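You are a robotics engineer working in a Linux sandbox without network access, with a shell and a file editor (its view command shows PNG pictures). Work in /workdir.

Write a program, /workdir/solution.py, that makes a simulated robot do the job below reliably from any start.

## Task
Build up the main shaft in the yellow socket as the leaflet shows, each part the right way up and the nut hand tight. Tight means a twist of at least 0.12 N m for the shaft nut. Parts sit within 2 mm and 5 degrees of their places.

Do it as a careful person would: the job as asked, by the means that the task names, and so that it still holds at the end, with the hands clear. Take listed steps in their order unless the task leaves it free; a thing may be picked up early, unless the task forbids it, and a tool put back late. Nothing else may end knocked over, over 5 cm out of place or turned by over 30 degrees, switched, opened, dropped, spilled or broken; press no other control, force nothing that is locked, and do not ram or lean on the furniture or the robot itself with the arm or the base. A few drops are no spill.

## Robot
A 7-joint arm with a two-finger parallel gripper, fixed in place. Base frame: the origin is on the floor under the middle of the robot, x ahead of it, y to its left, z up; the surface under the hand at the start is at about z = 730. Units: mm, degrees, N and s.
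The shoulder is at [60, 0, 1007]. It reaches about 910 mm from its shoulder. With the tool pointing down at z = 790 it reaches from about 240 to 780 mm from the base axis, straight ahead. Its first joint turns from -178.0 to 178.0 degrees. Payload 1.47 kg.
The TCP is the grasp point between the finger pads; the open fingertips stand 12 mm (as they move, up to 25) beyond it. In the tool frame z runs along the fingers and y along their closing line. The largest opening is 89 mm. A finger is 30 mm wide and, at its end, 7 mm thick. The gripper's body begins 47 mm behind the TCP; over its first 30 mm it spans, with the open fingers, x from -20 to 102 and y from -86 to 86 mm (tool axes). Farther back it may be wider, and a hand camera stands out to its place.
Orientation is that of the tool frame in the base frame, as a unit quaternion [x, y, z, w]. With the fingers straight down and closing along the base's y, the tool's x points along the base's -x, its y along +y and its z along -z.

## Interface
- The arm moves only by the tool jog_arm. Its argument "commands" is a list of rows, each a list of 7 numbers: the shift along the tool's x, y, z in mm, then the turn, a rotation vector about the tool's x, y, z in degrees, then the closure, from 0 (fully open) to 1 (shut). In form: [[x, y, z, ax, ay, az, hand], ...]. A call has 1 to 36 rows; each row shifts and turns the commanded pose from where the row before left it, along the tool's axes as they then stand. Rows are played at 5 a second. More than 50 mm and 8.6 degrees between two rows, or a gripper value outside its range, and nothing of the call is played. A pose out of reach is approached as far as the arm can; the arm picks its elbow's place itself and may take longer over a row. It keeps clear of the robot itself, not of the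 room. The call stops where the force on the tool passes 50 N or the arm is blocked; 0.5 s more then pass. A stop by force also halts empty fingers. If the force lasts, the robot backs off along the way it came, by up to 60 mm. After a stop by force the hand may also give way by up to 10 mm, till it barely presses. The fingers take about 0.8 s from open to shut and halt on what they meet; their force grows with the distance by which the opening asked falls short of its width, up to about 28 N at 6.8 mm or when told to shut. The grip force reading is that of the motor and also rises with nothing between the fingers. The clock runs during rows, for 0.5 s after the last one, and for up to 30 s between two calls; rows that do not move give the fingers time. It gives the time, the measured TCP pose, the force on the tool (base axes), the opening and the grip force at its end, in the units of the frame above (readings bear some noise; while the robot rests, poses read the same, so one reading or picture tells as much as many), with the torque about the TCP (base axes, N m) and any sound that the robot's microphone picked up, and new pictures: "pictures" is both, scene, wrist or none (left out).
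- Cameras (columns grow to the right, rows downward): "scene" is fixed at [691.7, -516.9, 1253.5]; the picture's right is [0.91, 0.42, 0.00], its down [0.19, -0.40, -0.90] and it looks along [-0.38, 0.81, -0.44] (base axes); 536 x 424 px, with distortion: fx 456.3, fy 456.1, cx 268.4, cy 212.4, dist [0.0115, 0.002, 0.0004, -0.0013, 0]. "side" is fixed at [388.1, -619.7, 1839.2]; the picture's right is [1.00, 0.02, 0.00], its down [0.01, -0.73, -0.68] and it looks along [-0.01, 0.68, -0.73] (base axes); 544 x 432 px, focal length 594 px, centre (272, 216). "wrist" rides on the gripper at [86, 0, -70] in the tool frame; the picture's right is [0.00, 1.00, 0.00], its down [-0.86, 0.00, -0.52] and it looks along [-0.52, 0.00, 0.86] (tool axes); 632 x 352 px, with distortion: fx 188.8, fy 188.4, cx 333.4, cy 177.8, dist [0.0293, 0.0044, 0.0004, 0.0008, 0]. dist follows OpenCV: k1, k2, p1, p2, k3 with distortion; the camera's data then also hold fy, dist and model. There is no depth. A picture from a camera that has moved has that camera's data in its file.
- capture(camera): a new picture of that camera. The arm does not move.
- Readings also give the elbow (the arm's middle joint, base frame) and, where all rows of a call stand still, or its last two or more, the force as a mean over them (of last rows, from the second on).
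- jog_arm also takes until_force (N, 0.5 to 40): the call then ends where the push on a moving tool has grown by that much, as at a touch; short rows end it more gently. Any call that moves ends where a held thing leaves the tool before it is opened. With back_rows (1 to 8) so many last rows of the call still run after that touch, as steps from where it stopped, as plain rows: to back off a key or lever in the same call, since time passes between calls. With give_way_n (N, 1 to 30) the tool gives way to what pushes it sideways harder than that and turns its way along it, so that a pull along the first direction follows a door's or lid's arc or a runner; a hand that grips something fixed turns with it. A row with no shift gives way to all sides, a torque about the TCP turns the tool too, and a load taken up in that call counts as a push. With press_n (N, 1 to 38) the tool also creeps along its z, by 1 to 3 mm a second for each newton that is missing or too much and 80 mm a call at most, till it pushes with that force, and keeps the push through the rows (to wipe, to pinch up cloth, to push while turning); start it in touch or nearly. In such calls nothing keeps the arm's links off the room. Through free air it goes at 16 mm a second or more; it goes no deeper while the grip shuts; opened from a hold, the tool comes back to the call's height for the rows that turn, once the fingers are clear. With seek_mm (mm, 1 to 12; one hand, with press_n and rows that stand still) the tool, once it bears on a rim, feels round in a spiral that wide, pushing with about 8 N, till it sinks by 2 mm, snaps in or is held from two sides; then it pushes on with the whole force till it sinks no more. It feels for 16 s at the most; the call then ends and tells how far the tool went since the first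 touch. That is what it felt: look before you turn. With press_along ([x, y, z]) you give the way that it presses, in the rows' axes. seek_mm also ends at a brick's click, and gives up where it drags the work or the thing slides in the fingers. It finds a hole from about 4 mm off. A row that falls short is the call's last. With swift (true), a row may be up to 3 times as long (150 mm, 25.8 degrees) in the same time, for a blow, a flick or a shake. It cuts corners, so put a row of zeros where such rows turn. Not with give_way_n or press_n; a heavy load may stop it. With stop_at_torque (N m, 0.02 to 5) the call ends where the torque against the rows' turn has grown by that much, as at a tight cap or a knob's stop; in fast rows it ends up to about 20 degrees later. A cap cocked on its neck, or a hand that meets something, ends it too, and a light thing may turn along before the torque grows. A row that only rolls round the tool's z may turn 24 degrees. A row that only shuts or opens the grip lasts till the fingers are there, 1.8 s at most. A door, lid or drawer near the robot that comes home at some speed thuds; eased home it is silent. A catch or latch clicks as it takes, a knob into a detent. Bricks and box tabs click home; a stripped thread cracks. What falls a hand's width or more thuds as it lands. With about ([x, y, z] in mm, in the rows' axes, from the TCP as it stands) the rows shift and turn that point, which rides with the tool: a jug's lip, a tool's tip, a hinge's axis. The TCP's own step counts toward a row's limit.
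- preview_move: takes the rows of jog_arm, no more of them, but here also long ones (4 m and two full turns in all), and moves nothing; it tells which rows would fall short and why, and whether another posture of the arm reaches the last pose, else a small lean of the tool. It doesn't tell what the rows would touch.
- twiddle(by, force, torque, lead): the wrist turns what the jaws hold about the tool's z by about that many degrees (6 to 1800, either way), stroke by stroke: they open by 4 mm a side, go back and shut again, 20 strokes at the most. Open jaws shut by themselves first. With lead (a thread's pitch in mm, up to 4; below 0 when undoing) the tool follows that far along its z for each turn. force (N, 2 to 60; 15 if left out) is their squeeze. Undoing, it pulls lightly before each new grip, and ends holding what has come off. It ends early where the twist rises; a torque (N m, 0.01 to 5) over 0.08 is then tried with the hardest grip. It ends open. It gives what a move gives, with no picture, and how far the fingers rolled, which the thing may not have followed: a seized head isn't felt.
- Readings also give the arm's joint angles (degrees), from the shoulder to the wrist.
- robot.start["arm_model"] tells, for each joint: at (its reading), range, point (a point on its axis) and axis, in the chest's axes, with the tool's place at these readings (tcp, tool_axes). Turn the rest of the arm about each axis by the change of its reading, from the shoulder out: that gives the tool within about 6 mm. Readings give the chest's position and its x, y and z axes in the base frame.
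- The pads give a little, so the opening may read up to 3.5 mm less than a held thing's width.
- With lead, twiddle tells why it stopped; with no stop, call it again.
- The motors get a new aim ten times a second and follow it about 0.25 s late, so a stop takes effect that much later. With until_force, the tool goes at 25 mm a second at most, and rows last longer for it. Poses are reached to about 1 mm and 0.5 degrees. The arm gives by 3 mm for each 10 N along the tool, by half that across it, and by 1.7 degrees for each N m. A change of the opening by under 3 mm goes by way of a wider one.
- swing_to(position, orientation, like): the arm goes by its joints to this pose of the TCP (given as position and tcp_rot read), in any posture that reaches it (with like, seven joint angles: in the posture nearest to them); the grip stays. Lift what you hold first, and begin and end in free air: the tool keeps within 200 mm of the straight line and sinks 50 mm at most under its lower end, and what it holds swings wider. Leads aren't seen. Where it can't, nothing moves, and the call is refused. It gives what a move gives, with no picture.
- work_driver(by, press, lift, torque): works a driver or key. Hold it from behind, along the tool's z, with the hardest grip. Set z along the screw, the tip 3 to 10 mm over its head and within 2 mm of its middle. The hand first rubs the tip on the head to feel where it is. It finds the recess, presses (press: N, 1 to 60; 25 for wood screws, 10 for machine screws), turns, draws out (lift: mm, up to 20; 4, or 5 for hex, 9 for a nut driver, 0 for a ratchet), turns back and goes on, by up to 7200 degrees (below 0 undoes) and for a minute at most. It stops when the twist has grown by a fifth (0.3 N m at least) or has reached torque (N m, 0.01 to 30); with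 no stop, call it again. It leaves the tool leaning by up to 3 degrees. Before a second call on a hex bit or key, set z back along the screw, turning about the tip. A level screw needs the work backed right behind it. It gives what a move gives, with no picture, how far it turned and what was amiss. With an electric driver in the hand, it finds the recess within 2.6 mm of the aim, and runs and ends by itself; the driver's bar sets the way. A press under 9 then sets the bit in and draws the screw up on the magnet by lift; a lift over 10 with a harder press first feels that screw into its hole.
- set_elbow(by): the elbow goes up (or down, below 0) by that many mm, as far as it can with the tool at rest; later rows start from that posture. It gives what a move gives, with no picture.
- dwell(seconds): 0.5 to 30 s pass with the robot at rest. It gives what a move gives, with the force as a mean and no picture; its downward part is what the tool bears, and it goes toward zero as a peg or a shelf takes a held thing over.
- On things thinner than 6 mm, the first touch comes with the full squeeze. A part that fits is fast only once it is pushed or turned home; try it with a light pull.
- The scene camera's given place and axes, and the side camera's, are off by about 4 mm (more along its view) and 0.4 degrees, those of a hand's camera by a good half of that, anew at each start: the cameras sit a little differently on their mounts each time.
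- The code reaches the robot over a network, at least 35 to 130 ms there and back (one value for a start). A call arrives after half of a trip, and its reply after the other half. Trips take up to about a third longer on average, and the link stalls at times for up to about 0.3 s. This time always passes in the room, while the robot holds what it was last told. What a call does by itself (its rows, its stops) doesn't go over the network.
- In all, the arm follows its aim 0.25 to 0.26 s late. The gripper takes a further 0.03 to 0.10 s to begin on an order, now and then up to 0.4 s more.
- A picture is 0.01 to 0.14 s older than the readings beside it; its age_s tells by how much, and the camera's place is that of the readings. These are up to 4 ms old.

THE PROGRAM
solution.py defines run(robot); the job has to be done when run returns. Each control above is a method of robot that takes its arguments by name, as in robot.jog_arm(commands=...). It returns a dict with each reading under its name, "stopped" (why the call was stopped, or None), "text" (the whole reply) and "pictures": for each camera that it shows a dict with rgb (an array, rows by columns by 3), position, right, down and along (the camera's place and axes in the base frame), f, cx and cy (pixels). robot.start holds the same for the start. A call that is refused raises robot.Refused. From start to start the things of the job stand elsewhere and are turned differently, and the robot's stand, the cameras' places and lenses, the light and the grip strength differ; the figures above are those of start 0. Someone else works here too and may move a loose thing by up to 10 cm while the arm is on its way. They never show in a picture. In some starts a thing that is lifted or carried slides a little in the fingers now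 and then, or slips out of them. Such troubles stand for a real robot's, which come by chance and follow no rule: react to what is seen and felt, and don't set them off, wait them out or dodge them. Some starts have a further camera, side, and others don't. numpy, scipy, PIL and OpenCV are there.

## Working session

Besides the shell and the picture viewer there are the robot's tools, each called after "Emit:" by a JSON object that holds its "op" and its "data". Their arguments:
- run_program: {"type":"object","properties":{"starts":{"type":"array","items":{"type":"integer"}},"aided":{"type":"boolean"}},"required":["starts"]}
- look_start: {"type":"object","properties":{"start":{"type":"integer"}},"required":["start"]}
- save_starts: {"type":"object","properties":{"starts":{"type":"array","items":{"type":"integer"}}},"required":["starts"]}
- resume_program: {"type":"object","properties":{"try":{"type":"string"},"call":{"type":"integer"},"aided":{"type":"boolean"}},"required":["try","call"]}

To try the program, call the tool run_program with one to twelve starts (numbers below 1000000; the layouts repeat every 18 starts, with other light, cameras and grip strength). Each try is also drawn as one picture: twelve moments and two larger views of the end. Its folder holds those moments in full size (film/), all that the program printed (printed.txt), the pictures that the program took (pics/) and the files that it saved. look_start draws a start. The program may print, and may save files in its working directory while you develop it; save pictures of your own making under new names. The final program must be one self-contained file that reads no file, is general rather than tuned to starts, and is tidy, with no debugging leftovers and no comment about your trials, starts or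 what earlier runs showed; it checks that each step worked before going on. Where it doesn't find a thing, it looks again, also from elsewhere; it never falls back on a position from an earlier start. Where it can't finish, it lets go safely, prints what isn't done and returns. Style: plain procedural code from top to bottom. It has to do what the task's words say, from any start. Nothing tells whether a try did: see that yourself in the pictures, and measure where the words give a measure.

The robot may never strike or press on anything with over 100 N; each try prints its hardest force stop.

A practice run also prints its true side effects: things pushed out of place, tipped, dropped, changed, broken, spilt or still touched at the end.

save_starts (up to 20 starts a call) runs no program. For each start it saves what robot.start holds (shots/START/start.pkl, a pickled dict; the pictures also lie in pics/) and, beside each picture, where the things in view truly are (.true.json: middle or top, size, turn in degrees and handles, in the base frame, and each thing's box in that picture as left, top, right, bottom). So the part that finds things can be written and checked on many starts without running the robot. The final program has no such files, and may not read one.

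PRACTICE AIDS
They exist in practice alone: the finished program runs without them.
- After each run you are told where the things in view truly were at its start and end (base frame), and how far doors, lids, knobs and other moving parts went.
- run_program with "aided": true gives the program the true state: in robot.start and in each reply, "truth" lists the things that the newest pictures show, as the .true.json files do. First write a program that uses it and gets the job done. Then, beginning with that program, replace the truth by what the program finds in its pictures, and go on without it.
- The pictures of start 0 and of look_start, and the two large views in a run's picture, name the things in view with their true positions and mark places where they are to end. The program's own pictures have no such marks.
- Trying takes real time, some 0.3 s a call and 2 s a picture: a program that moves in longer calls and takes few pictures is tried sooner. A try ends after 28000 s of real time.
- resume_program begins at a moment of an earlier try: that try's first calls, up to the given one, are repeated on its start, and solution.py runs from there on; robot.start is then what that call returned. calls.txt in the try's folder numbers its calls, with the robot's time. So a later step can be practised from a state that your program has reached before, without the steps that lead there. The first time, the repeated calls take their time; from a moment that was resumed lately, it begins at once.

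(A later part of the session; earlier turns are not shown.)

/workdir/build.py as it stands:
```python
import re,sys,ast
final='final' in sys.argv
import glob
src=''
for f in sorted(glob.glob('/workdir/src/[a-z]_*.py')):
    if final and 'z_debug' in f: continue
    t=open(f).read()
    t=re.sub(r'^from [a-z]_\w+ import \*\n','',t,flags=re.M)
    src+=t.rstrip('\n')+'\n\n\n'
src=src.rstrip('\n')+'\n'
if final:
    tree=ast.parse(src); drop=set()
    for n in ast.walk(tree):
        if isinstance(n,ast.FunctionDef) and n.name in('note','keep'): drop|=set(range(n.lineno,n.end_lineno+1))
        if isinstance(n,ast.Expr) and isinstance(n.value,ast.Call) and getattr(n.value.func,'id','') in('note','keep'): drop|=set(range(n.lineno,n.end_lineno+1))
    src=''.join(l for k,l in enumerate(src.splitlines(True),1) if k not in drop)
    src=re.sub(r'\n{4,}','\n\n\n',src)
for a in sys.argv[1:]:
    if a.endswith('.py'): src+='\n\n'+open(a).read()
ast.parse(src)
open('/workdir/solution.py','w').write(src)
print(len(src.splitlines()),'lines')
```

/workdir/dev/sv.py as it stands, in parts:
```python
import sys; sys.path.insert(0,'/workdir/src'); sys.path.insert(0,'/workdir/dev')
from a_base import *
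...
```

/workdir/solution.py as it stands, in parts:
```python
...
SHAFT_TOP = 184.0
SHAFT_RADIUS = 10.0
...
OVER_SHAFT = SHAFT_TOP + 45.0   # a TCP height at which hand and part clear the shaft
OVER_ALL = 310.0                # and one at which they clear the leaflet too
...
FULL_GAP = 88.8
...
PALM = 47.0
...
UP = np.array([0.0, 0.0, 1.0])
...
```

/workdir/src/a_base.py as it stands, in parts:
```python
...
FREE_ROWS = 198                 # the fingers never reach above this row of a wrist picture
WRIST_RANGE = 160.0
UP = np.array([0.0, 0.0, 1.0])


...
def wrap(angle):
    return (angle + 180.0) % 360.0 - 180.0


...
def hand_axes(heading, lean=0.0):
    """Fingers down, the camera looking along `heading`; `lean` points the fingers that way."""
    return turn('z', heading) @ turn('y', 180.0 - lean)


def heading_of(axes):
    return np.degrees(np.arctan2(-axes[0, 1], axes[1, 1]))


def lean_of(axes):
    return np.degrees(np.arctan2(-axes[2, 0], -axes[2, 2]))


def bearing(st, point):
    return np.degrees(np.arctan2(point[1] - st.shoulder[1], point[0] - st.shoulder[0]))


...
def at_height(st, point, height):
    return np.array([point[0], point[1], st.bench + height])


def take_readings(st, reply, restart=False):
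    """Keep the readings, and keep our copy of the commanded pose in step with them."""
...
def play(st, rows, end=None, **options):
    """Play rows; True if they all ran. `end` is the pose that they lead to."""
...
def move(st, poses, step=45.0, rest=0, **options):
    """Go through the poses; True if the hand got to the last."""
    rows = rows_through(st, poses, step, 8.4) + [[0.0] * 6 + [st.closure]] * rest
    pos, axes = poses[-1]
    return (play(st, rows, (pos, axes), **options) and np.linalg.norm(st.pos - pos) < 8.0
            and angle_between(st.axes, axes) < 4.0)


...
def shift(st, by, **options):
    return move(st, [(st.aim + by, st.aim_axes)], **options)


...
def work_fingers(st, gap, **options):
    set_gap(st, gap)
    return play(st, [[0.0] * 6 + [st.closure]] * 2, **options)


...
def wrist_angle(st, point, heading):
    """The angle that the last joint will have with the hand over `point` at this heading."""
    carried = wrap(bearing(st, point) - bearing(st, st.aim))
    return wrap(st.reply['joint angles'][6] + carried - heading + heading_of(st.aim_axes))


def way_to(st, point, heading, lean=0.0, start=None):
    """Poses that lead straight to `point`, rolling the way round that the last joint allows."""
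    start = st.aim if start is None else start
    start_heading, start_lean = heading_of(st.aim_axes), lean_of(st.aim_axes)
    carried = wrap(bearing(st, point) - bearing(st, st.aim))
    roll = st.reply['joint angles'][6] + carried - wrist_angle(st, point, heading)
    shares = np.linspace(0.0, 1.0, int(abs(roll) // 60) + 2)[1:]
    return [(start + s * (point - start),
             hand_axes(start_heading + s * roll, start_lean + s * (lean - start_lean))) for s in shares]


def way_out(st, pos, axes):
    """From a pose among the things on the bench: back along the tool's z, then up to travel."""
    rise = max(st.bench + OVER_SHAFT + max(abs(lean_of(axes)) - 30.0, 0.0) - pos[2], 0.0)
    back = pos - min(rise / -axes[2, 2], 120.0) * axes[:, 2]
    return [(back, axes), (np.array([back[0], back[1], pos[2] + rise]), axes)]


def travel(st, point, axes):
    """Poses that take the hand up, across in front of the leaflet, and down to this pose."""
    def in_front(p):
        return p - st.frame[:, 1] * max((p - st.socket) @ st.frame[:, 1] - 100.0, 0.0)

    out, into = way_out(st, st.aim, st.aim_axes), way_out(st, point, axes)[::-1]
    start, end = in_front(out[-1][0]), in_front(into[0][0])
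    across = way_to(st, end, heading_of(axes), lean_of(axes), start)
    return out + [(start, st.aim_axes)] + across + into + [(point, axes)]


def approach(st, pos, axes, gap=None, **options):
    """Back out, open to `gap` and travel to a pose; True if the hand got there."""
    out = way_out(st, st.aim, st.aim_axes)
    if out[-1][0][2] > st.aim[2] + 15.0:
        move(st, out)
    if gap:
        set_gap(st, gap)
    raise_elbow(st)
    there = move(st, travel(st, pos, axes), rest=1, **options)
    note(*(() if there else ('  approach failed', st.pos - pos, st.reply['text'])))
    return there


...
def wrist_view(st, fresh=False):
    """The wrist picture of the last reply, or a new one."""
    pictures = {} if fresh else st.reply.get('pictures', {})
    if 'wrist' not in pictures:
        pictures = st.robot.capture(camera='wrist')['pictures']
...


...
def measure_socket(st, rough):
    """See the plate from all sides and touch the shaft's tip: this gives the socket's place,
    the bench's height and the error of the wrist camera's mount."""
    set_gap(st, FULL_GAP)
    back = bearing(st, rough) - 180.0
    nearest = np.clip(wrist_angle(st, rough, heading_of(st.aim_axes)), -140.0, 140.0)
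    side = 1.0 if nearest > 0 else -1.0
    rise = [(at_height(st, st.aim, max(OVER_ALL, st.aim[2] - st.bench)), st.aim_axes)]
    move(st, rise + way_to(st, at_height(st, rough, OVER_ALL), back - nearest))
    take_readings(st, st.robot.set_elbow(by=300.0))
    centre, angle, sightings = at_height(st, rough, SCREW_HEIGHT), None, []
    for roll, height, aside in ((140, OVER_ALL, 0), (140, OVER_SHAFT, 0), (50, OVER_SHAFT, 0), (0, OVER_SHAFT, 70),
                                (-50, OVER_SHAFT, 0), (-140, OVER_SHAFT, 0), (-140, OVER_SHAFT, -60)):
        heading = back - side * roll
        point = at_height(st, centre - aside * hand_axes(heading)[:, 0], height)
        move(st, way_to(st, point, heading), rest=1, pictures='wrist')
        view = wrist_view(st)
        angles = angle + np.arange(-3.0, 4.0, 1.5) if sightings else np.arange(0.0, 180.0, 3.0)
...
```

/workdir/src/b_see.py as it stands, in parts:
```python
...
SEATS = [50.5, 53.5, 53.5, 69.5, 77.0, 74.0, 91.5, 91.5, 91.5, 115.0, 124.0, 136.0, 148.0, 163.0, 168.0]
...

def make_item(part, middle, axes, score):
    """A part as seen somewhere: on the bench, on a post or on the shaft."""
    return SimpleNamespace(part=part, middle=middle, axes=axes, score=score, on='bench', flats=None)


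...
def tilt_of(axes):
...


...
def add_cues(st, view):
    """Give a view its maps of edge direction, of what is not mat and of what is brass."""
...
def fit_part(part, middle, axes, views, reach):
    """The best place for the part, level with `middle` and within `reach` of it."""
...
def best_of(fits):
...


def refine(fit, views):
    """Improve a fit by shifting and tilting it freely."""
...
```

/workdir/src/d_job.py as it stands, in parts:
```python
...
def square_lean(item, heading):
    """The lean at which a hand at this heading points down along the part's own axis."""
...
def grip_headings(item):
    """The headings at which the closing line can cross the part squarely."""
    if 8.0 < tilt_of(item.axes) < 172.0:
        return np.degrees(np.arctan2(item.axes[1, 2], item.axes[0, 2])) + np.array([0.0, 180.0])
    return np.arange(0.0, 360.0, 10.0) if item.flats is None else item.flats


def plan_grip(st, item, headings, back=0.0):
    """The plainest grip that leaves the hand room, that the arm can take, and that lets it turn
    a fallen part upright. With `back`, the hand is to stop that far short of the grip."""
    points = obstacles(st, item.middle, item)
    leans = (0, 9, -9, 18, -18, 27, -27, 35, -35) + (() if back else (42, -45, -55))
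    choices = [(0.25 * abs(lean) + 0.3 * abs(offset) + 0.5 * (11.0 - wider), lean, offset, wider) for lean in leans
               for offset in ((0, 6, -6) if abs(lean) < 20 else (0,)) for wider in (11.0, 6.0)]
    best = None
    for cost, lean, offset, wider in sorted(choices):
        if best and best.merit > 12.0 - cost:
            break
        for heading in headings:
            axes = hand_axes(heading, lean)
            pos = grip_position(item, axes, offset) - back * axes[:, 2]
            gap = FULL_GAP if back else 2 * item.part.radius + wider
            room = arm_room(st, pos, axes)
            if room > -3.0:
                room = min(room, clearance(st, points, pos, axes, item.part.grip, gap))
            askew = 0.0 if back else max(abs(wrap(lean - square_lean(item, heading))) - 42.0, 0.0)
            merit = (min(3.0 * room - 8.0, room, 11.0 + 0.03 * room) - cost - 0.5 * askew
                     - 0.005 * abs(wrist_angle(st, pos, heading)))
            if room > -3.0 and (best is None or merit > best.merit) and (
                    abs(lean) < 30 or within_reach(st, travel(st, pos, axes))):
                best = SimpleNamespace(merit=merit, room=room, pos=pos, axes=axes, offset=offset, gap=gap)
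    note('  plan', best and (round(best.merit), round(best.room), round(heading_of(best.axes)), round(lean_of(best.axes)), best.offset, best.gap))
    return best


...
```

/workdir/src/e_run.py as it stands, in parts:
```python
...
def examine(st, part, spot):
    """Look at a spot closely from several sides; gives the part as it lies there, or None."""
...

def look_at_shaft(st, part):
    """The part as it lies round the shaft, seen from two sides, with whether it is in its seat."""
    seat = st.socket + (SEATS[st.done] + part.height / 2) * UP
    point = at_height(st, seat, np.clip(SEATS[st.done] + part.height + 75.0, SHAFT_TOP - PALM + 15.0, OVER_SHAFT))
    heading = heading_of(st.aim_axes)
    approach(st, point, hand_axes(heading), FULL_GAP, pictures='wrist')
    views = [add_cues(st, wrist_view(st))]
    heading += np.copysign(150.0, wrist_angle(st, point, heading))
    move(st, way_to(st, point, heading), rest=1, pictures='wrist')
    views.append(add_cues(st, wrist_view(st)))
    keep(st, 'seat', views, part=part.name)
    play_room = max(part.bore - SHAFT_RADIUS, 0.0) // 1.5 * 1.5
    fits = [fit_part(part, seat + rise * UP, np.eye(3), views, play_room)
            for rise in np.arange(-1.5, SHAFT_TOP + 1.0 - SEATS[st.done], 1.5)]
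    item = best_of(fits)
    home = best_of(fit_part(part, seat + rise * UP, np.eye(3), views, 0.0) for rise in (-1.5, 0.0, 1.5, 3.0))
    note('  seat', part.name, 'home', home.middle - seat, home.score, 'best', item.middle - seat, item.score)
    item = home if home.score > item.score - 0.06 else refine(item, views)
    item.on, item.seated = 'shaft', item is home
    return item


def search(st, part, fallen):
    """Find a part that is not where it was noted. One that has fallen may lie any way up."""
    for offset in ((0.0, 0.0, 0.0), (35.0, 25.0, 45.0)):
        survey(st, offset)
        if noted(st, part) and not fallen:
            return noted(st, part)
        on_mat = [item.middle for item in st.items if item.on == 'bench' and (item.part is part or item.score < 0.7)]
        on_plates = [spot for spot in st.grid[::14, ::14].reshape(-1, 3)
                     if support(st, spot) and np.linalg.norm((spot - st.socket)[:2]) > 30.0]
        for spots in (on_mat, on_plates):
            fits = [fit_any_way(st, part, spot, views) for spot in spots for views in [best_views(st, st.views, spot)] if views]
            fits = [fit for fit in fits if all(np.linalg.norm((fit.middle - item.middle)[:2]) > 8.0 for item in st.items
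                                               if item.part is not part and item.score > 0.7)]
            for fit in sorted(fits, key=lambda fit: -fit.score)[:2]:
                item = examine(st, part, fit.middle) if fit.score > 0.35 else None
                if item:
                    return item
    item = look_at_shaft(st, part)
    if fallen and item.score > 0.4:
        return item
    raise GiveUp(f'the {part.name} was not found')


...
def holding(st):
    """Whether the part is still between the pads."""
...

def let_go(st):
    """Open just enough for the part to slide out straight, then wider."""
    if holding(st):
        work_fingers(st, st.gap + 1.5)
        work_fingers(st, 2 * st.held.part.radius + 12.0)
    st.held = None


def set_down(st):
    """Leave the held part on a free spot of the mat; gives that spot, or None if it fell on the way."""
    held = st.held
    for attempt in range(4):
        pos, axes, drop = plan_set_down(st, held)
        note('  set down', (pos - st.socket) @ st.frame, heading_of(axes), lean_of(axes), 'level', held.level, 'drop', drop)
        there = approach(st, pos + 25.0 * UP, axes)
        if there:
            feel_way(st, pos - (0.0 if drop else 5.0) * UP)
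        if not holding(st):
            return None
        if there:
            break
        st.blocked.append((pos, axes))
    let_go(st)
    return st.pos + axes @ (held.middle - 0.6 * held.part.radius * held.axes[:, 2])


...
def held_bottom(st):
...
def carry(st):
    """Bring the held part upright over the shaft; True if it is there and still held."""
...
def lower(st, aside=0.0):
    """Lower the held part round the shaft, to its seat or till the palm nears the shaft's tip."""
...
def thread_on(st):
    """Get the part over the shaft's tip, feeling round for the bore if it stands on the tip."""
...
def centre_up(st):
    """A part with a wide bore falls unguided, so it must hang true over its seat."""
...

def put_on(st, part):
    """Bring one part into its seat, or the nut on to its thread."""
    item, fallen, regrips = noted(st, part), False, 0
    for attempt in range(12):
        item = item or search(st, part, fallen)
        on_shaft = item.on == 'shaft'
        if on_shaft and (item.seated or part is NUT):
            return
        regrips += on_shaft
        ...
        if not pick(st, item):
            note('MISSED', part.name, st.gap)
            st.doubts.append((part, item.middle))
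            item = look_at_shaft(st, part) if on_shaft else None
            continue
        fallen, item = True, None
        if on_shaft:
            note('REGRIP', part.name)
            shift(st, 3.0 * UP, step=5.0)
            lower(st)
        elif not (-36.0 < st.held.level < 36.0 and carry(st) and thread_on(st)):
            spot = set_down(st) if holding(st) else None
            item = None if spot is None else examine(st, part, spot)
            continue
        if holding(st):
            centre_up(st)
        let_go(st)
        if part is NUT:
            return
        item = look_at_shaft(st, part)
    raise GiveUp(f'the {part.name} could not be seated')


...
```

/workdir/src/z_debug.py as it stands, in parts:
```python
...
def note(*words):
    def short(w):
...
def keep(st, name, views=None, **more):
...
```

View /workdir/pics/a.png

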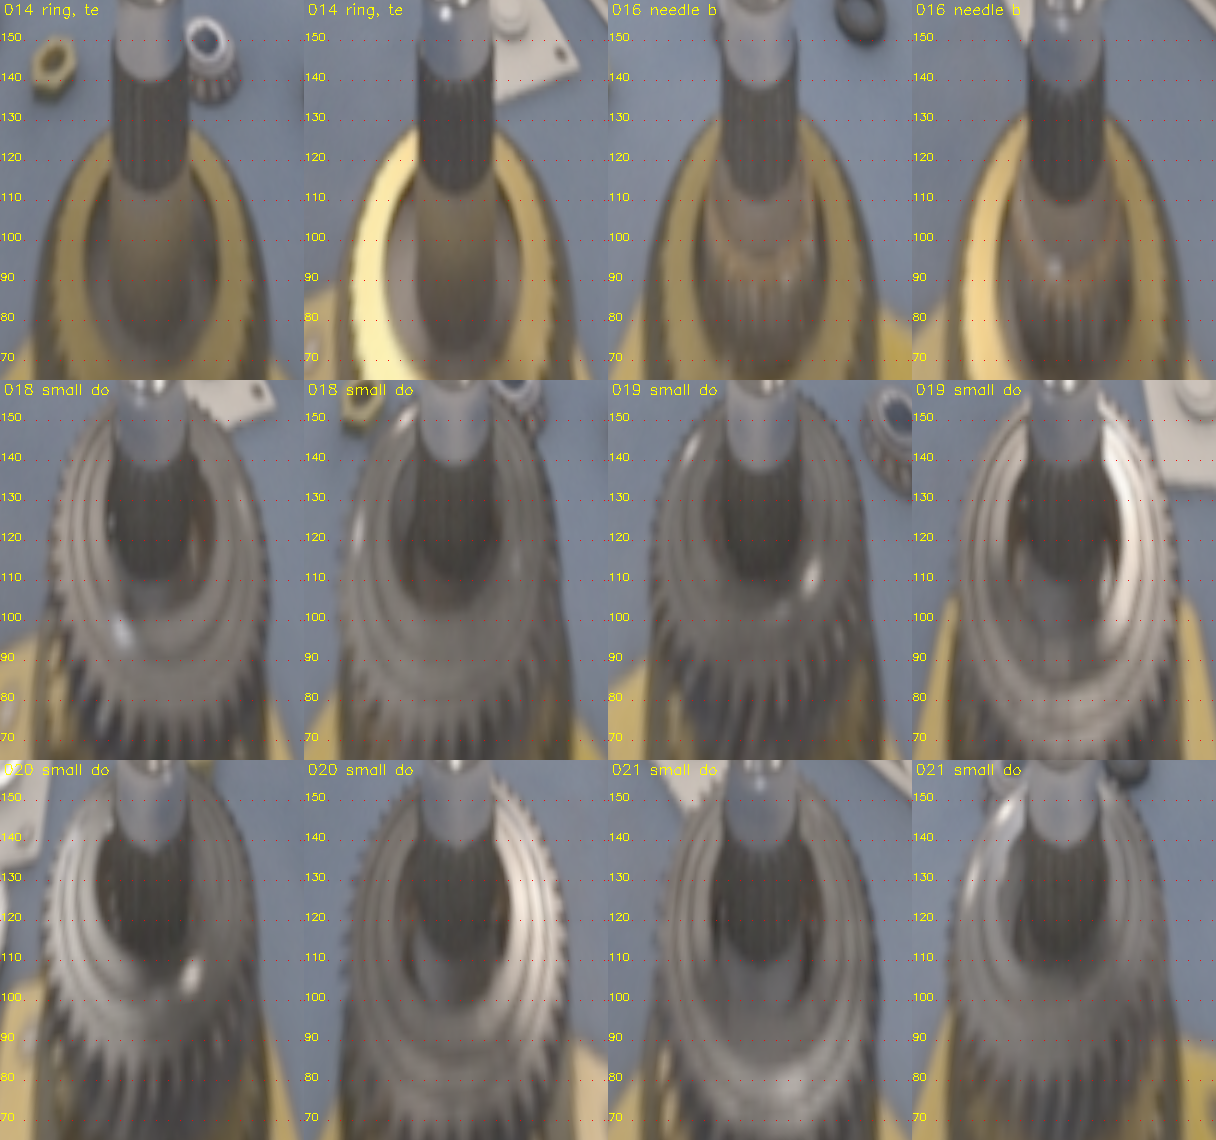

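```bash
cd /workdir && grep -n -B3 "approach failed" runs/022_start13/log.txt | cut -c1-420; grep -n "force" runs/022_start13/log.txt | grep -v twiddle | cut -c1-400 | head; head -5 runs/022_start13/calls.txt | cut -c1-300; grep -n "passed\|stopped" runs/022_start13/calls.txt | cut -c1-260 | head -20; cat dev/ed.py
```

```text
55-  preview every row is in reach
56-  preview every row is in reach
57-  plan (0, 11, -80, 42, 0, np.float64(60.0))
58:  approach failed [-8.18, 42.46, 71.78] clock: 263.8 / wrist_force: [0.3, 0.2, -1.0] / moment: [-0.05, 0.01, 0.03] / finger_gap: 60.6 / joint angles: [59.5, 62.7, 10.9, 20.3, -14.7, 131.2, -5.2] / out of reach, approached as far as the arm can: row 20 (row 20: the arm is stretched; short by 3.0 mm and 3.0 degrees) / stops so far: 1, the hardest at 50 N
--
76-  preview every row is in reach
77-  preview every row is in reach
78-  plan (0, 11, 180, 42, 0, np.float64(60.0))
79:  approach failed [-74.15, 96.09, 71.78] clock: 273.6 / wrist_force: [-0.3, 0.0, -0.7] / moment: [0.03, 0.0, -0.03] / finger_gap: 60.6 / joint angles: [57.6, 61.8, 11.4, 22.1, -13.2, 131.0, -2.7] / out of reach, approached as far as the arm can: row 1 (row 1: the arm is stretched; short by 9.0 mm and 3.0 degrees) / stops so far: 1, the hardest at 50 N
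58:  approach failed [-8.18, 42.46, 71.78] clock: 263.8 / wrist_force: [0.3, 0.2, -1.0] / moment: [-0.05, 0.01, 0.03] / finger_gap: 60.6 / joint angles: [59.5, 62.7, 10.9, 20.3, -14.7, 131.2, -5.2] / out of reach, approached as far as the arm can: row 20 (row 20: the arm is stretched; short by 3.0 mm and 3.0 degrees) / stops so far: 1, the hardest at 50 N
79:  approach failed [-74.15, 96.09, 71.78] clock: 273.6 / wrist_force: [-0.3, 0.0, -0.7] / moment: [0.03, 0.0, -0.03] / finger_gap: 60.6 / joint angles: [57.6, 61.8, 11.4, 22.1, -13.2, 131.0, -2.7] / out of reach, approached as far as the arm can: row 1 (row 1: the arm is stretched; short by 9.0 mm and 3.0 degrees) / stops so far: 1, the hardest at 50 N
1 2.6 s jog_arm
2 3.5 s set_elbow
3 5.1 s jog_arm
4 7.9 s jog_arm
5 11.5 s jog_arm
def sub(f,a,b,n=1):
    f='/workdir/src/'+{'a':'a_base','b':'b_see','c':'c_survey','d':'d_job','e':'e_run','z':'z_debug'}[f]+'.py'
    t=open(f).read(); assert t.count(a)>=1,(f,a); open(f,'w').write(t.replace(a,b,n))
def cut(f,a,b,new):
    f='/workdir/src/'+{'a':'a_base','b':'b_see','c':'c_survey','d':'d_job','e':'e_run','z':'z_debug'}[f]+'.py'
    t=open(f).read(); i=t.index(a); j=t.index(b,i+1) if b else len(t); open(f,'w').write(t[:i]+new+t[j:])
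```

```bash
cd /workdir && for s in 0 10 13 14 17 2; do echo == $s; grep "  seat" runs/022_start$s/log.txt | awk '{print}' | cut -c8-120 | grep "dog\|ring\|hub\|sleeve"; done; echo == 22; grep "  seat" runs/021_start22/log.txt | cut -c8-120| grep "dog\|ring\|hub\|sleeve"; grep -n "def put_on" -A45 src_v1/*.py | head -120
```

```text
== 0
needle bearing home [-0.35, 0.35, 3.0] 0.66 best [-0.35, 0.35, 3.0] 0.66
large dog gear home [1.3, 0.8, 0.0] 0.56 best [1.35, 2.15, 3.0] 0.58
ring, teeth down home [0.5, 0.5, 1.5] 0.76 best [0.5, 0.5, 1.5] 0.76
hub home [0.8, 0.35, 1.5] 0.69 best [0.8, 0.35, 1.5] 0.69
sleeve home [0.2, -0.85, 0.0] 0.79 best [0.2, -0.85, 0.0] 0.79
ring, teeth up home [-0.15, 0.0, -1.5] 0.84 best [-0.15, 0.0, -1.5] 0.84
needle bearing home [0.5, 0.5, -1.5] 0.58 best [0.5, 0.5, -1.5] 0.58
small dog gear home [-0.85, 1.3, 0.0] 0.53 best [-0.85, 1.35, 0.0] 0.53
taper bearing home [0.35, 0.35, 1.5] 0.68 best [0.35, 0.35, 1.5] 0.68
== 10
needle bearing home [0.35, -0.15, 3.0] 0.6 best [0.35, -0.15, 3.0] 0.6
large dog gear home [0.2, -1.3, 0.0] 0.53 best [3.0, -1.35, 0.0] 0.58
ring, teeth down home [0.5, -0.15, 3.0] 0.72 best [0.2, 1.85, 4.5] 0.74
hub home [-1.3, -1.3, 1.5] 0.51 best [0.5, -0.3, 7.5] 0.69
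hub home [1.0, -0.15, 1.5] 0.68 best [1.0, -0.15, 1.5] 0.68
sleeve home [-0.15, -0.35, 1.5] 0.81 best [-0.15, -0.35, 1.5] 0.81
ring, teeth up home [0.15, -0.35, 0.0] 0.81 best [0.15, -0.35, 0.0] 0.81
needle bearing home [1.0, -0.15, -1.5] 0.56 best [1.0, -0.15, -1.5] 0.56
small dog gear home [-1.3, -0.15, 1.5] 0.32 best [-1.0, -1.3, 12.0] 0.53
small dog gear home [0.5, 0.85, 1.5] 0.46 best [-1.3, -3.35, -1.5] 0.47
taper bearing home [0.7, -0.5, 3.0] 0.69 best [0.7, -0.5, 3.0] 0.69
== 13
needle bearing home [0.2, 0.0, 3.0] 0.63 best [0.2, 0.0, 3.0] 0.63
large dog gear home [-1.15, 0.2, 3.0] 0.5 best [-1.0, 0.65, 4.5] 0.55
ring, teeth down home [0.3, 0.15, 3.0] 0.58 best [0.0, -0.3, 12.0] 0.81
ring, teeth down home [-0.35, 0.15, 0.0] 0.78 best [-0.35, 0.15, 0.0] 0.78
hub home [-0.85, 0.15, 1.5] 0.66 best [-0.85, 0.15, 1.5] 0.66
sleeve home [0.0, 0.0, 1.5] 0.79 best [0.0, 0.0, 1.5] 0.79
ring, teeth up home [0.5, 0.8, 0.0] 0.79 best [0.5, 0.8, 0.0] 0.79
needle bearing home [0.2, -0.15, -1.5] 0.58 best [0.2, -0.15, -1.5] 0.58
small dog gear home [0.0, -0.8, 3.0] 0.31 best [1.5, 0.15, 7.5] 0.45
small dog gear home [0.85, -0.85, 3.0] 0.39 best [-0.5, -1.15, 10.5] 0.53
small dog gear home [-1.3, 0.2, 3.0] 0.36 best [-0.3, -0.15, 6.0] 0.46
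small dog gear home [-1.15, 1.3, 3.0] 0.46 best [-1.15, 1.35, 3.0] 0.46
taper bearing home [0.35, 0.65, 1.5] 0.73 best [0.35, 0.65, 1.5] 0.73
== 14
needle bearing home [-0.3, -0.15, 3.0] 0.61 best [-0.3, -0.15, 3.0] 0.61
large dog gear home [-1.3, 0.7, 1.5] 0.56 best [-2.65, 2.15, -1.5] 0.58
ring, teeth down home [-1.0, 1.3, 3.0] 0.7 best [-0.5, 2.65, 6.0] 0.75
hub home [-0.85, -1.3, 3.0] 0.64 best [-0.15, 0.35, 7.5] 0.79
hub home [0.35, -0.35, 1.5] 0.68 best [0.35, -0.35, 1.5] 0.68
sleeve home [0.0, -0.65, 1.5] 0.73 best [0.0, -0.65, 1.5] 0.73
ring, teeth up home [1.0, -0.65, 1.5] 0.8 best [1.0, -0.65, 1.5] 0.8
needle bearing home [1.0, 0.5, -1.5] 0.67 best [1.0, 0.5, -1.5] 0.67
small dog gear home [-1.0, 0.35, 0.0] 0.55 best [-1.0, 0.35, 0.0] 0.55
taper bearing home [-0.85, 1.0, 3.0] 0.72 best [-0.85, 1.0, 3.0] 0.72
== 17
needle bearing home [0.0, 0.0, 3.0] 0.57 best [0.3, 0.0, 4.5] 0.58
large dog gear home [1.3, 0.85, 3.0] 0.53 best [1.65, 1.15, 3.0] 0.54
ring, teeth down home [1.3, 0.3, 3.0] 0.69 best [1.15, 2.65, 9.0] 0.74
hub home [-0.5, -0.15, 1.5] 0.7 best [-0.5, -0.15, 1.5] 0.7
sleeve home [0.0, -0.35, 3.0] 0.71 best [0.0, -0.35, 3.0] 0.71
ring, teeth up home [-0.35, -1.0, 1.5] 0.89 best [-0.35, -1.0, 1.5] 0.89
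needle bearing home [0.35, 0.35, -1.5] 0.57 best [0.35, 0.35, -1.5] 0.57
small dog gear home [-1.0, 0.85, -1.5] 0.34 best [0.15, 3.65, 9.0] 0.53
small dog gear home [-1.0, 1.3, 3.0] 0.36 best [-3.85, 4.3, 7.5] 0.54
small dog gear home [-1.3, 1.15, 3.0] 0.33 best [1.15, -2.15, 13.5] 0.55
small dog gear home [0.0, -0.15, 3.0] 0.34 best [1.65, -1.35, 13.5] 0.57
small dog gear home [-1.15, 1.3, 3.0] 0.37 best [-0.5, 2.65, 15.0] 0.56
== 2
needle bearing home [0.35, -0.5, 3.0] 0.6 best [0.35, -0.5, 3.0] 0.6
large dog gear home [1.3, 0.5, 1.5] 0.53 best [1.65, 0.2, 1.5] 0.53
ring, teeth down home [1.15, 1.15, 3.0] 0.69 best [1.15, 2.65, 6.0] 0.71
hub home [-0.15, -0.65, 3.0] 0.59 best [0.3, 0.8, 9.0] 0.65
sleeve home [-0.35, -1.15, 3.0] 0.67 best [0.0, -0.15, 9.0] 0.78
sleeve home [-0.5, 0.65, 3.0] 0.65 best [-0.15, 0.35, 6.0] 0.72
sleeve home [0.0, 0.85, 3.0] 0.72 best [-0.15, 0.35, 6.0] 0.79
sleeve home [0.35, 0.35, 3.0] 0.68 best [0.0, 0.65, 6.0] 0.75
sleeve home [0.15, 0.35, 3.0] 0.7 best [0.2, 0.35, 7.5] 0.78
== 22
needle bearing home [-1.3, 0.85, 0.0] 0.56 best [-1.3, 0.85, 0.0] 0.56
large dog gear home [1.0, 0.85, 0.0] 0.58 best [1.0, 0.85, 0.0] 0.58
ring, teeth down home [-0.85, -1.3, 0.0] 0.7 best [-0.7, -1.7, 1.5] 0.71
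hub home [0.7, 0.35, 1.5] 0.6 best [0.7, 0.35, 1.5] 0.6
sleeve home [-0.35, -0.85, 0.0] 0.76 best [-0.35, -0.85, 0.0] 0.76
ring, teeth up home [-1.0, -1.3, 1.5] 0.76 best [-1.0, -1.5, 1.5] 0.76
needle bearing home [0.2, 1.15, 0.0] 0.56 best [0.2, 1.15, 0.0] 0.56
small dog gear home [-0.2, 0.0, 1.5] 0.42 best [-0.2, 0.0, 1.5] 0.42
taper bearing home [0.85, -0.15, 1.5] 0.6 best [0.85, -0.15, 1.5] 0.6
```

```bash
cd /workdir && cp -r src src_v2 && cat > /tmp/e1.py <<'E'
import sys
sys.path.insert(0,'/workdir/dev'); from ed import *
cut('a','def way_to(','def way_out(','''def way_to(st, point, heading, lean=0.0, start=None):
    """Poses that lead straight to `point`, rolling the way round that the last joint allows."""
    start = st.aim if start is None else start
    start_heading = heading_of(st.aim_axes)
    carried = wrap(bearing(st, point) - bearing(st, st.aim))
    roll = st.reply['joint angles'][6] + carried - wrist_angle(st, point, heading)
    shares = np.linspace(0.0, 1.0, int(abs(roll) // 60) + 2)
    return [(start + s * (point - start), hand_axes(start_heading + s * roll, lean)) for s in shares]


''')
cut('a','def travel(','def approach(','''def travel(st, point, axes):
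    """Poses that take the hand up, upright across in front of the leaflet, and down to this pose."""
    def in_front(p):
        return p - st.frame[:, 1] * max((p - st.socket) @ st.frame[:, 1] - 100.0, 0.0)

    out, into = way_out(st, st.aim, st.aim_axes), way_out(st, point, axes)[::-1]
    start, end = in_front(out[-1][0]), in_front(into[0][0])
    across = way_to(st, end, heading_of(axes), start)
    return out + [(start, st.aim_axes)] + across + [(end, axes)] + into + [(point, axes)]


''')
sub('a','def way_to(st, point, heading, lean=0.0, start=None):\n    """Poses that lead straight to `point`,','def way_to(st, point, heading, start=None):\n    """Upright poses that lead straight to `point`,')
sub('a','hand_axes(start_heading + s * roll, lean))','hand_axes(start_heading + s * roll))')
sub('a','WRIST_RANGE = 160.0\n','WRIST_RANGE = 160.0\nPAST_SHAFT = 42.0               # the lean at which the shaft passes beside the palm\n')
sub('d','''    if 8.0 < tilt_of(item.axes) < 172.0:''','''    if 8.0 < tilt_of(item.axes) < 172.0 and item.on != 'shaft':''')
cut('d','''    leans = (0, 9''','''    best = None''','''    leans = (0, 9, -9, 18, -18, 27, -27, 35, -35, PAST_SHAFT) + (() if back else (-45, -55))
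    plain = PAST_SHAFT if item.on == 'shaft' else 0.0
    choices = [(0.25 * abs(lean - plain) + 0.3 * abs(offset) + 0.5 * (11.0 - wider), lean, offset, wider)
               for lean in leans for offset in ((0, 6, -6) if abs(lean) < 20 else (0,)) for wider in (11.0, 6.0)]
''')
sub('d','''            askew = 0.0 if back else max(abs(wrap(lean - square_lean(item, heading))) - 42.0, 0.0)
''','''            askew = 0.0 if back else max(abs(wrap(lean - square_lean(item, heading))) - 42.0, 0.0)
            if item.on == 'shaft':
                askew = 0.3 * abs(square_lean(item, heading))
''')
cut('e','def look_at_shaft(','def search(','''def look_at_shaft(st, part):
    """The part as it lies round the shaft, seen from above and from the side, with whether it is in its seat."""
    seat = st.socket + (SEATS[st.done] + part.height / 2) * UP
    point = at_height(st, seat, np.clip(SEATS[st.done] + part.height + 75.0, SHAFT_TOP - PALM + 15.0, OVER_SHAFT))
    approach(st, point, hand_axes(heading_of(st.aim_axes)), FULL_GAP, pictures='wrist')
    views = [add_cues(st, wrist_view(st))]
    probe = make_item(part, seat, np.eye(3), 0.0, 'shaft')
    for attempt in range(3):
        plan = plan_grip(st, probe, np.arange(0.0, 360.0, 10.0), back=45.0)
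        if plan and approach(st, plan.pos, plan.axes, pictures='wrist'):
            views.append(add_cues(st, wrist_view(st)))
            break
        st.blocked += [(plan.pos, plan.axes)] if plan else []
    keep(st, 'seat', views, part=part.name)
    play_room = max(part.bore - SHAFT_RADIUS, 0.0) // 1.5 * 1.5
    fits = [fit_part(part, seat + rise * UP, np.eye(3), views, play_room)
            for rise in np.arange(-1.0, SHAFT_TOP + 1.0 - SEATS[st.done], 1.0)]
    item = refine(best_of(fits), views)
    home = best_of(fit_part(part, seat + rise * UP, np.eye(3), views, 0.0) for rise in (-1.0, 0.0, 1.0))
    note('  seat', part.name, 'home', home.middle - seat, home.score, 'best', item.middle - seat, item.score, 'tilt', tilt_of(item.axes))
    item = home if home.score > item.score - 0.06 or (item.middle - seat)[2] < 2.0 else item
    item.on, item.seated = 'shaft', item is home
    return item


''')
sub('b','def make_item(part, middle, axes, score):','def make_item(part, middle, axes, score, on=\'bench\'):')
sub('b',"score=score, on='bench', flats=None","score=score, on=on, flats=None")
cut('e','def let_go(','def set_down(','''def let_go(st):
    if holding(st):
        work_fingers(st, 2 * st.held.part.radius + 12.0)
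    st.held = None


''')
sub('e','def put_on(','''def ease_home(st):
    """Take a part that hung up down to its seat, feeling round for the way in if it stops short."""
    shift(st, 3.0 * UP, step=5.0)
    if lower(st) > SEATS[st.done] + 2.0 and holding(st) and lean_of(st.aim_axes) > 30.0:
        play(st, [[0.0] * 6 + [st.closure]] * 4, press_n=10.0, seek_mm=4.0, press_along=(-UP @ st.aim_axes).tolist())
        take_readings(st, st.reply, restart=True)
        note('  seek', held_bottom(st), (st.pos + st.axes @ st.held.middle - st.socket)[:2], st.reply['text'])


def put_on(''')
sub('e','''            shift(st, 3.0 * UP, step=5.0)
            lower(st)
        elif not (-36.0 < st.held.level < 36.0 and carry(st) and thread_on(st)):
            spot = set_down(st) if holding(st) else None
            item = None if spot is None else examine(st, part, spot)
            continue
        if holding(st):
            centre_up(st)
''','''            ease_home(st)
        elif not (-36.0 < st.held.level < 36.0 and carry(st) and thread_on(st)):
            spot = set_down(st) if holding(st) else None
            item = None if spot is None else examine(st, part, spot)
            continue
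        elif holding(st):
            centre_up(st)
''')
E
python3 /tmp/e1.py && grep -n "way_to(" src/*.py && python3 build.py
```

```text
src/a_base.py:177:def way_to(st, point, heading, start=None):
src/a_base.py:201:    across = way_to(st, end, heading_of(axes), start)
src/a_base.py:309:            move(st, way_to(st, point, direction - 180.0), rest=1, pictures='both')
src/a_base.py:360:    move(st, rise + way_to(st, at_height(st, rough, OVER_ALL), back - nearest))
src/a_base.py:367:        move(st, way_to(st, point, heading), rest=1, pictures='wrist')
1252 lines
```

```bash
cd /workdir && cat > /tmp/e2.py <<'E'
import sys
sys.path.insert(0,'/workdir/dev'); from ed import *
sub('a','''    rise = [(at_height(st, st.aim, max(OVER_ALL, st.aim[2] - st.bench)), st.aim_axes)]
    move(st, rise + way_to(st, at_height(st, rough, OVER_ALL), back - nearest))
''','''    high = at_height(st, st.aim, max(OVER_ALL, st.aim[2] - st.bench))
    move(st, way_to(st, at_height(st, rough, OVER_ALL), back - nearest, high))
''')
E
python3 /tmp/e2.py && python3 build.py
```

```text
1252 lines
```

Emit:
{"op": "run_program", "data": {"starts": [2,17,13]}}

```text
start 2: the program ran to its end; ended at 820 s after 412 calls; force stops 0; side effects: none; picture: runs/023_start2/film.png
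truly, at the start (base frame, mm): 
truly, at the end (base frame, mm): bronze thrust washer middle [465.0, 395.0, 782.0], turned -54.0 degrees; needle bearing middle [465.0, 394.0, 796.0], turned 108.0 degrees; large dog gear middle [466.0, 395.0, 795.0], turned -125.0 degrees; brass synchro ring middle [465.0, 395.0, 803.0], turned -51.0 degrees; synchro hub middle [465.0, 394.0, 814.0], turned 80.0 degrees; shift sleeve middle [465.0, 395.0, 814.0], turned -161.0 degrees; brass synchro ring middle [465.0, 394.0, 825.0], turned -48.0 degrees; needle bearing middle [465.0, 394.0, 833.0], turned -95.0 degrees; small dog gear middle [465.0, 394.0, 833.0], turned -56.0 degrees; black distance collar middle [466.0, 395.0, 849.0], turned -100.0 degrees; large plain gear middle [465.0, 394.0, 860.0], turned -30.0 degrees; small plain gear middle [465.0, 394.0, 872.0], turned -61.0 degrees; small taper bearing middle [465.0, 394.0, 886.0], turned -138.0 degrees; steel washer middle [465.0, 394.0, 895.0], turned -48.0 degrees; shaft nut middle [465.0, 394.0, 905.0], turned -119.0 degrees; main shaft middle [465.0, 394.0, 826.0], turned -47.0 degrees
REGRIP small gear
The main shaft is built up and its nut is hand tight.
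END 819.6

start 17: the program ran to its end; ended at 676 s after 407 calls; force stops 0; side effects: none; picture: runs/023_start17/film.png
truly, at the start (base frame, mm): 
truly, at the end (base frame, mm): bronze thrust washer middle [466.0, 395.0, 782.0], turned -44.0 degrees; needle bearing middle [465.0, 395.0, 796.0], turned -114.0 degrees; large dog gear middle [465.0, 395.0, 795.0], turned 164.0 degrees; brass synchro ring middle [465.0, 395.0, 803.0], turned -43.0 degrees; synchro hub middle [465.0, 394.0, 814.0], turned 75.0 degrees; shift sleeve middle [465.0, 395.0, 814.0], turned -44.0 degrees; brass synchro ring middle [465.0, 394.0, 825.0], turned -45.0 degrees; needle bearing middle [466.0, 394.0, 833.0], turned -40.0 degrees; small dog gear middle [466.0, 394.0, 833.0], turned -33.0 degrees; black distance collar middle [465.0, 394.0, 849.0], turned -55.0 degrees; large plain gear middle [466.0, 395.0, 860.0], turned 114.0 degrees; small plain gear middle [840.0, 361.0, 736.0], turned 90.0 degrees; small taper bearing middle [425.0, 273.0, 737.0], turned 142.0 degrees; steel washer middle [607.0, 359.0, 746.0], turned -45.0 degrees; shaft nut middle [516.0, 275.0, 736.0], turned 138.0 degrees; main shaft middle [465.0, 394.0, 826.0], turned -45.0 degrees
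REGRIP small dog gear
  approach failed [-49.22, -15.19, 120.18] clock: 542.8 / wrist_force: [0.2, -0.1, 0.5] / moment: [0.01, 0.01,
  approach failed [-55.46, -11.65, 119.98] clock: 544.8 / wrist_force: [-0.4, -0.1, -0.7] / moment: [-0.02, -0
  approach failed [-51.39, -17.12, 118.28] clock: 546.5 / wrist_force: [0.5, 0.6, -0.3] / moment: [0.01, -0.01
  approach failed [-48.49, -13.17, 123.27] clock: 548.9 / wrist_force: [0.3, -0.2, -0.1] / moment: [0.0, 0.02,
  approach failed [-39.25, -38.42, 118.38] clock: 551.1 / wrist_force: [0.0, -0.1, 0.1] / moment: [0.02, 0.02,
MISSED small gear 47.7
MISSED small gear 47.9
  approach failed [-70.87, 12.28, 121.48] clock: 619.6 / wrist_force: [-0.1, 0.6, -0.2] / moment: [0.0, 0.01, 
  approach failed [-71.97, 10.58, 121.68] clock: 622.5 / wrist_force: [0.4, 0.1, 0.1] / moment: [0.05, 0.01, -
  approach failed [-73.71, 33.73, 124.77] clock: 626.9 / wrist_force: [0.1, 0.0, -0.3] / moment: [-0.01, -0.01
MISSED small gear 47.6
Stopped: the small gear lies where the hand cannot grip it. Not done: small gear; taper bearing; steel washer; nut
END 675.5

start 13: the program ran to its end; ended at 419 s after 270 calls; force stops 0; side effects: none; picture: runs/023_start13/film.png
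truly, at the start (base frame, mm): 
truly, at the end (base frame, mm): 
MISSED sleeve 67.8
  approach failed [-41.87, -50.06, 68.86] clock: 316.4 / wrist_force: [0.2, 0.9, 0.3] / moment: [0.04, -0.05, 
MISSED sleeve 68.3
MISSED sleeve 67.9
MISSED sleeve 68.0
Stopped: the sleeve could not be seated. Not done: sleeve; ring, teeth up; needle bearing; small dog gear; collar; large gear; small gear; taper bearing; steel washer; nut
END 418.7
```

```bash
cd /workdir && for s in 2 17 13; do echo == $s; grep "  seat\|  seek\|REGRIP\|failed" runs/023_start$s/log.txt | cut -c1-150; done
```

```text
== 2
  seat bronze washer home [0.2, 0.65, 0.0] 0.79 best [-0.05, 0.9, 0.5] 0.81 tilt 2.0
  seat needle bearing home [-1.3, -0.35, -1.0] 0.59 best [-0.8, -1.1, -1.0] 0.62 tilt 4.0
  seat large dog gear home [-1.3, 1.3, 0.0] 0.55 best [-1.35, 1.5, -0.75] 0.58 tilt 2.0
  seat ring, teeth down home [0.8, -0.8, 1.0] 0.62 best [1.05, -1.05, 1.25] 0.63 tilt 0.0
  seat hub home [0.65, 0.65, 1.0] 0.74 best [0.4, 0.4, 0.0] 0.76 tilt 4.0
  seat sleeve home [-1.15, 1.0, 0.0] 0.76 best [-0.9, 1.25, 0.0] 0.77 tilt 0.0
  seat ring, teeth up home [0.85, 0.35, 0.0] 0.79 best [0.85, 0.35, 0.0] 0.8 tilt 0.0
  seat needle bearing home [-0.3, 0.15, -1.0] 0.47 best [-1.05, -1.1, -3.25] 0.49 tilt 8.24
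  seat small dog gear home [0.35, -1.15, 0.0] 0.45 best [3.65, -3.0, 1.0] 0.52 tilt 2.0
  seat collar home [0.35, 0.0, 0.0] 0.79 best [0.1, 0.0, 0.0] 0.79 tilt 2.0
  seat large gear home [-1.3, -1.15, 1.0] 0.57 best [-2.4, -0.55, -0.5] 0.66 tilt 4.47
  seat small gear home [1.15, -0.5, 1.0] 0.41 best [2.05, -1.75, 2.75] 0.48 tilt 0.0
REGRIP small gear
  seek 135.2 [2.05, -4.14] clock: 546.2 / wrist_force: [-1.4, 6.8, 6.4] / moment: [0.27, -0.03, -0.07] / finger_gap: 35.7 / joint angles: [40.6, 36.1,
  seat small gear home [0.7, 1.3, 1.0] 0.5 best [-0.3, 2.05, -1.25] 0.56 tilt 8.24
  seat taper bearing home [-0.5, 0.0, 1.0] 0.53 best [0.8, -0.25, 1.25] 0.58 tilt 5.65
  seat steel washer home [-0.8, -0.3, -1.0] 0.67 best [-0.55, -0.3, -0.25] 0.68 tilt 4.0
  seat nut home [0.35, 0.0, 0.0] 0.88 best [0.35, 0.25, 0.0] 0.89 tilt 2.0
== 17
  seat bronze washer home [-0.15, 1.15, 1.0] 0.75 best [0.6, 0.4, 1.5] 0.76 tilt 0.0
  seat needle bearing home [-1.0, 0.15, 1.0] 0.63 best [1.0, -0.1, 0.25] 0.69 tilt 10.77
  seat large dog gear home [-1.3, 1.3, 1.0] 0.5 best [-2.55, 2.3, 0.75] 0.55 tilt 0.0
  seat ring, teeth down home [-1.3, 0.0, -1.0] 0.6 best [-1.85, 1.0, 1.0] 0.63 tilt 7.21
  seat hub home [-1.15, 1.0, 1.0] 0.68 best [0.0, 0.25, 2.25] 0.72 tilt 2.0
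  seat sleeve home [-1.3, 0.35, 1.0] 0.69 best [-1.6, -0.1, 0.25] 0.71 tilt 0.0
  seat ring, teeth up home [-0.65, 0.85, 1.0] 0.82 best [-0.4, 0.85, 0.75] 0.83 tilt 2.0
  seat needle bearing home [-0.15, 0.0, -1.0] 0.5 best [0.35, -0.25, -1.25] 0.56 tilt 4.0
  seat small dog gear home [0.65, -1.15, 0.0] 0.33 best [1.5, 1.6, 8.25] 0.6 tilt 2.0
REGRIP small dog gear
  seat small dog gear home [1.3, -1.0, 0.0] 0.51 best [1.5, -1.15, -0.5] 0.53 tilt 2.0
  seat collar home [0.15, -0.3, 1.0] 0.77 best [-0.1, -0.05, 0.75] 0.77 tilt 0.0
  seat large gear home [-1.3, 0.3, 1.0] 0.63 best [-1.1, -0.25, 0.5] 0.72 tilt 4.47
  approach failed [-49.22, -15.19, 120.18] clock: 542.8 / wrist_force: [0.2, -0.1, 0.5] / moment: [0.01, 0.01, 0.02] / finger_gap: 47.7 / joint angles
  approach failed [-55.46, -11.65, 119.98] clock: 544.8 / wrist_force: [-0.4, -0.1, -0.7] / moment: [-0.02, -0.02, -0.04] / finger_gap: 47.7 / joint a
  approach failed [-51.39, -17.12, 118.28] clock: 546.5 / wrist_force: [0.5, 0.6, -0.3] / moment: [0.01, -0.01, -0.02] / finger_gap: 47.7 / joint angl
  approach failed [-48.49, -13.17, 123.27] clock: 548.9 / wrist_force: [0.3, -0.2, -0.1] / moment: [0.0, 0.02, 0.01] / finger_gap: 47.7 / joint angles
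  approach failed [-39.25, -38.42, 118.38] clock: 551.1 / wrist_force: [0.0, -0.1, 0.1] / moment: [0.02, 0.02, 0.02] / finger_gap: 47.7 / joint angles
  approach failed [-70.87, 12.28, 121.48] clock: 619.6 / wrist_force: [-0.1, 0.6, -0.2] / moment: [0.0, 0.01, 0.02] / finger_gap: 48.0 / joint angles:
  approach failed [-71.97, 10.58, 121.68] clock: 622.5 / wrist_force: [0.4, 0.1, 0.1] / moment: [0.05, 0.01, -0.03] / finger_gap: 48.0 / joint angles:
  approach failed [-73.71, 33.73, 124.77] clock: 626.9 / wrist_force: [0.1, 0.0, -0.3] / moment: [-0.01, -0.01, -0.01] / finger_gap: 48.0 / joint angl
== 13
  seat bronze washer home [0.3, 1.15, 1.0] 0.85 best [0.3, 1.15, 1.0] 0.85 tilt 0.0
  seat needle bearing home [-0.5, 1.15, -1.0] 0.63 best [-0.5, 1.15, -2.0] 0.67 tilt 4.0
  seat large dog gear home [-1.15, 1.3, 0.0] 0.51 best [-2.5, 2.15, -1.0] 0.6 tilt 2.0
  seat ring, teeth down home [-1.3, 1.3, 1.0] 0.62 best [-1.15, 2.0, 0.0] 0.68 tilt 6.0
  seat hub home [-0.3, 0.65, 1.0] 0.77 best [-0.55, 1.15, 0.25] 0.81 tilt 4.0
  seat sleeve home [0.15, 0.5, -1.0] 0.44 best [-1.35, 0.85, 9.0] 0.86 tilt 12.79
  approach failed [-41.87, -50.06, 68.86] clock: 316.4 / wrist_force: [0.2, 0.9, 0.3] / moment: [0.04, -0.05, 0.0] / finger_gap: 88.8 / joint angles: 
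  seat sleeve home [-1.0, -0.65, -1.0] 0.38 best [-0.5, 1.6, 9.75] 0.92 tilt 9.97
  seat sleeve home [-0.65, -0.35, -1.0] 0.36 best [-0.65, 0.1, 10.5] 0.81 tilt 9.97
  seat sleeve home [0.15, -1.3, -1.0] 0.33 best [-0.25, 0.15, 10.0] 0.88 tilt 9.99
  seat sleeve home [0.15, -0.65, 0.0] 0.33 best [-0.9, -0.15, 10.5] 0.85 tilt 9.97
```

```bash
cd /workdir && grep -v preview runs/023_start17/log.txt | sed -n '/REGRIP small dog/,/PART 11/p' | cut -c1-700;  grep -v preview runs/023_start17/log.txt | sed -n '/PART 13/,$p' | cut -c1-330 | head -20; echo; grep -v preview runs/023_start13/log.txt | sed -n '/PART 7/,$p' | cut -c1-400 | head -20
```

```text
REGRIP small dog gear
  lower small dog gear bottom 91.55 goal 88.5 e [0.01, 0.95] 50.9
  plan (12, 33, 140, 42, 0, 88.8)
  seat small dog gear home [1.3, -1.0, 0.0] 0.51 best [1.5, -1.15, -0.5] 0.53 tilt 2.0
PART 11 collar clock 465.7
PART 13 small gear clock 536.2
  plan (7, 19, -140, -18, 0, np.float64(47.6))
  approach failed [-49.22, -15.19, 120.18] clock: 542.8 / wrist_force: [0.2, -0.1, 0.5] / moment: [0.01, 0.01, 0.02] / finger_gap: 47.7 / joint angles: [24.2, 62.7, -8.0, 21.6, 7.1, 95.7, -10.5] / out of reach, approached as far as the arm can: row 15 (row 15: the arm is stretched; short by 22.0 mm and 8.0 degrees)
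  plan (6, 11, -120, -18, 0, np.float64(47.6))
  approach failed [-55.46, -11.65, 119.98] clock: 544.8 / wrist_force: [-0.4, -0.1, -0.7] / moment: [-0.02, -0.02, -0.04] / finger_gap: 47.7 / joint angles: [23.7, 63.1, -7.8, 20.8, 7.4, 96.1, -11.7] / out of reach, approached as far as the arm can: row 2 (row 2: the arm is stretched; short by 10.0 mm and 6.0 degrees)
  plan (6, 18, 50, 18, 0, np.float64(47.6))
  approach failed [-51.39, -17.12, 118.28] clock: 546.5 / wrist_force: [0.5, 0.6, -0.3] / moment: [0.01, -0.01, -0.02] / finger_gap: 47.7 / joint angles: [23.7, 64.0, -8.2, 19.4, 7.2, 96.8, 7.6] / out of reach, approached as far as the arm can: row 4 (row 4: the arm is stretched; short by 3.0 mm and 4.0 degrees)
  plan (4, 23, 70, 27, 0, np.float64(47.6))
  approach failed [-48.49, -13.17, 123.27] clock: 548.9 / wrist_force: [0.3, -0.2, -0.1] / moment: [0.0, 0.02, 0.01] / finger_gap: 47.7 / joint angles: [22.7, 63.5, -9.5, 20.4, 8.5, 96.3, 33.5] / out of reach, approached as far as the arm can: row 6 (row 6: the arm is stretched; short by 4.0 mm and 5.0 degrees)
  plan (4, 8, -160, -18, 0, np.float64(47.6))
  approach failed [-39.25, -38.42, 118.38] clock: 551.1 / wrist_force: [0.0, -0.1, 0.1] / moment: [0.02, 0.02, 0.02] / finger_gap: 47.7 / joint angles: [22.8, 61.7, -7.4, 23.7, 6.8, 94.9, 29.9] / out of reach, approached as far as the arm can: row 3 (row 3: the arm is stretched; short by 4.0 mm and 3.0 degrees)
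MISSED small gear 47.7
survey small gea [  54. -116.] 0.69; taper bea [285. 146.] 1.02; nut [120. -49.] 1.15; steel was [126.  74.] 0.63; steel was [-126.   76.] 0.00; steel was [-295.   76.] 0.00; steel was [-211.   76.] 0.00
  plan (12, 43, -160, 0, 0, np.float64(47.6))
  look small gear [1.85, -1.65] 0.76 at [56.93, -115.39, 6.0]
  grip small gear 41.6 err [-0.66, 0.33, 0.63] F [-0.4, -0.8, -0.4]
MISSED small gear 47.9
survey taper bea [  57. -115.] 0.86; small gea [286. 145.] 0.79; nut [120. -49.] 1.14; steel was [127.  74.] 0.58; steel was [-126.   76.] 0.00; steel was [-317.   94.] 0.00; steel was [-211.   76.] 0.00
  plan (3, 10, 170, -18, -6, np.float64(47.6))
  approach failed [-70.87, 12.28, 121.48] clock: 619.6 / wrist_force: [-0.1, 0.6, -0.2] / moment: [0.0, 0.01, 0.02] / finger_gap: 48.0 / joint angles: [29.8, 63.2, -16.0, 21.0, 14.2, 96.2, -3.7] / out of reach, approached as far as the arm can: row 15 (row 15: the arm is stretched; short by 5.0 mm and 5.0 degrees)

PART 7 sleeve clock 251.5
  plan (13, 70, -70, 0, 0, np.float64(68.0))
  look sleeve [-0.85, -0.5] 1.16 at [-254.25, -124.03, 10.0]
  grip sleeve 56.2 err [-0.3, 0.28, -0.06] F [0.9, 0.1, -1.0]
  lower sleeve bottom 118.0 goal 118.64 e [0.27, -0.4] 56.2
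    centre [0.27, -0.4]
    centre [0.37, -0.3]
    centre [-0.43, 0.6]
    centre [0.67, -0.3]
  plan (12, 32, 170, 42, 0, 88.8)
  seat sleeve home [0.15, 0.5, -1.0] 0.44 best [-1.35, 0.85, 9.0] 0.86 tilt 12.79
  plan (10, 11, 50, 42, 0, np.float64(68.0))
  grip sleeve 58.8 err [-0.0, -0.3, 0.27] F [0.9, 0.0, 0.0]
MISSED sleeve 67.8
  approach failed [-41.87, -50.06, 68.86] clock: 316.4 / wrist_force: [0.2, 0.9, 0.3] / moment: [0.04, -0.05, 0.0] / finger_gap: 88.8 / joint angles: [175.5, -51.5, -86.1, 101.8, 128.5, -85.6, 47.2] / out of reach, approached as far as the arm can: row 8 (row 8: joint 1 at its end (1 is at the shoulder); short by 23.0 mm and 0.0 degrees)
  plan (12, 32, 90, 42, 0, 88.8)
  seat sleeve home [-1.0, -0.65, -1.0] 0.38 best [-0.5, 1.6, 9.75] 0.92 tilt 9.97
  plan (10, 10, 40, 42, 0, np.float64(68.0))
  grip sleeve 59.0 err [-0.11, -0.24, 0.13] F [0.7, -0.4, 2.6]
MISSED sleeve 68.3
```

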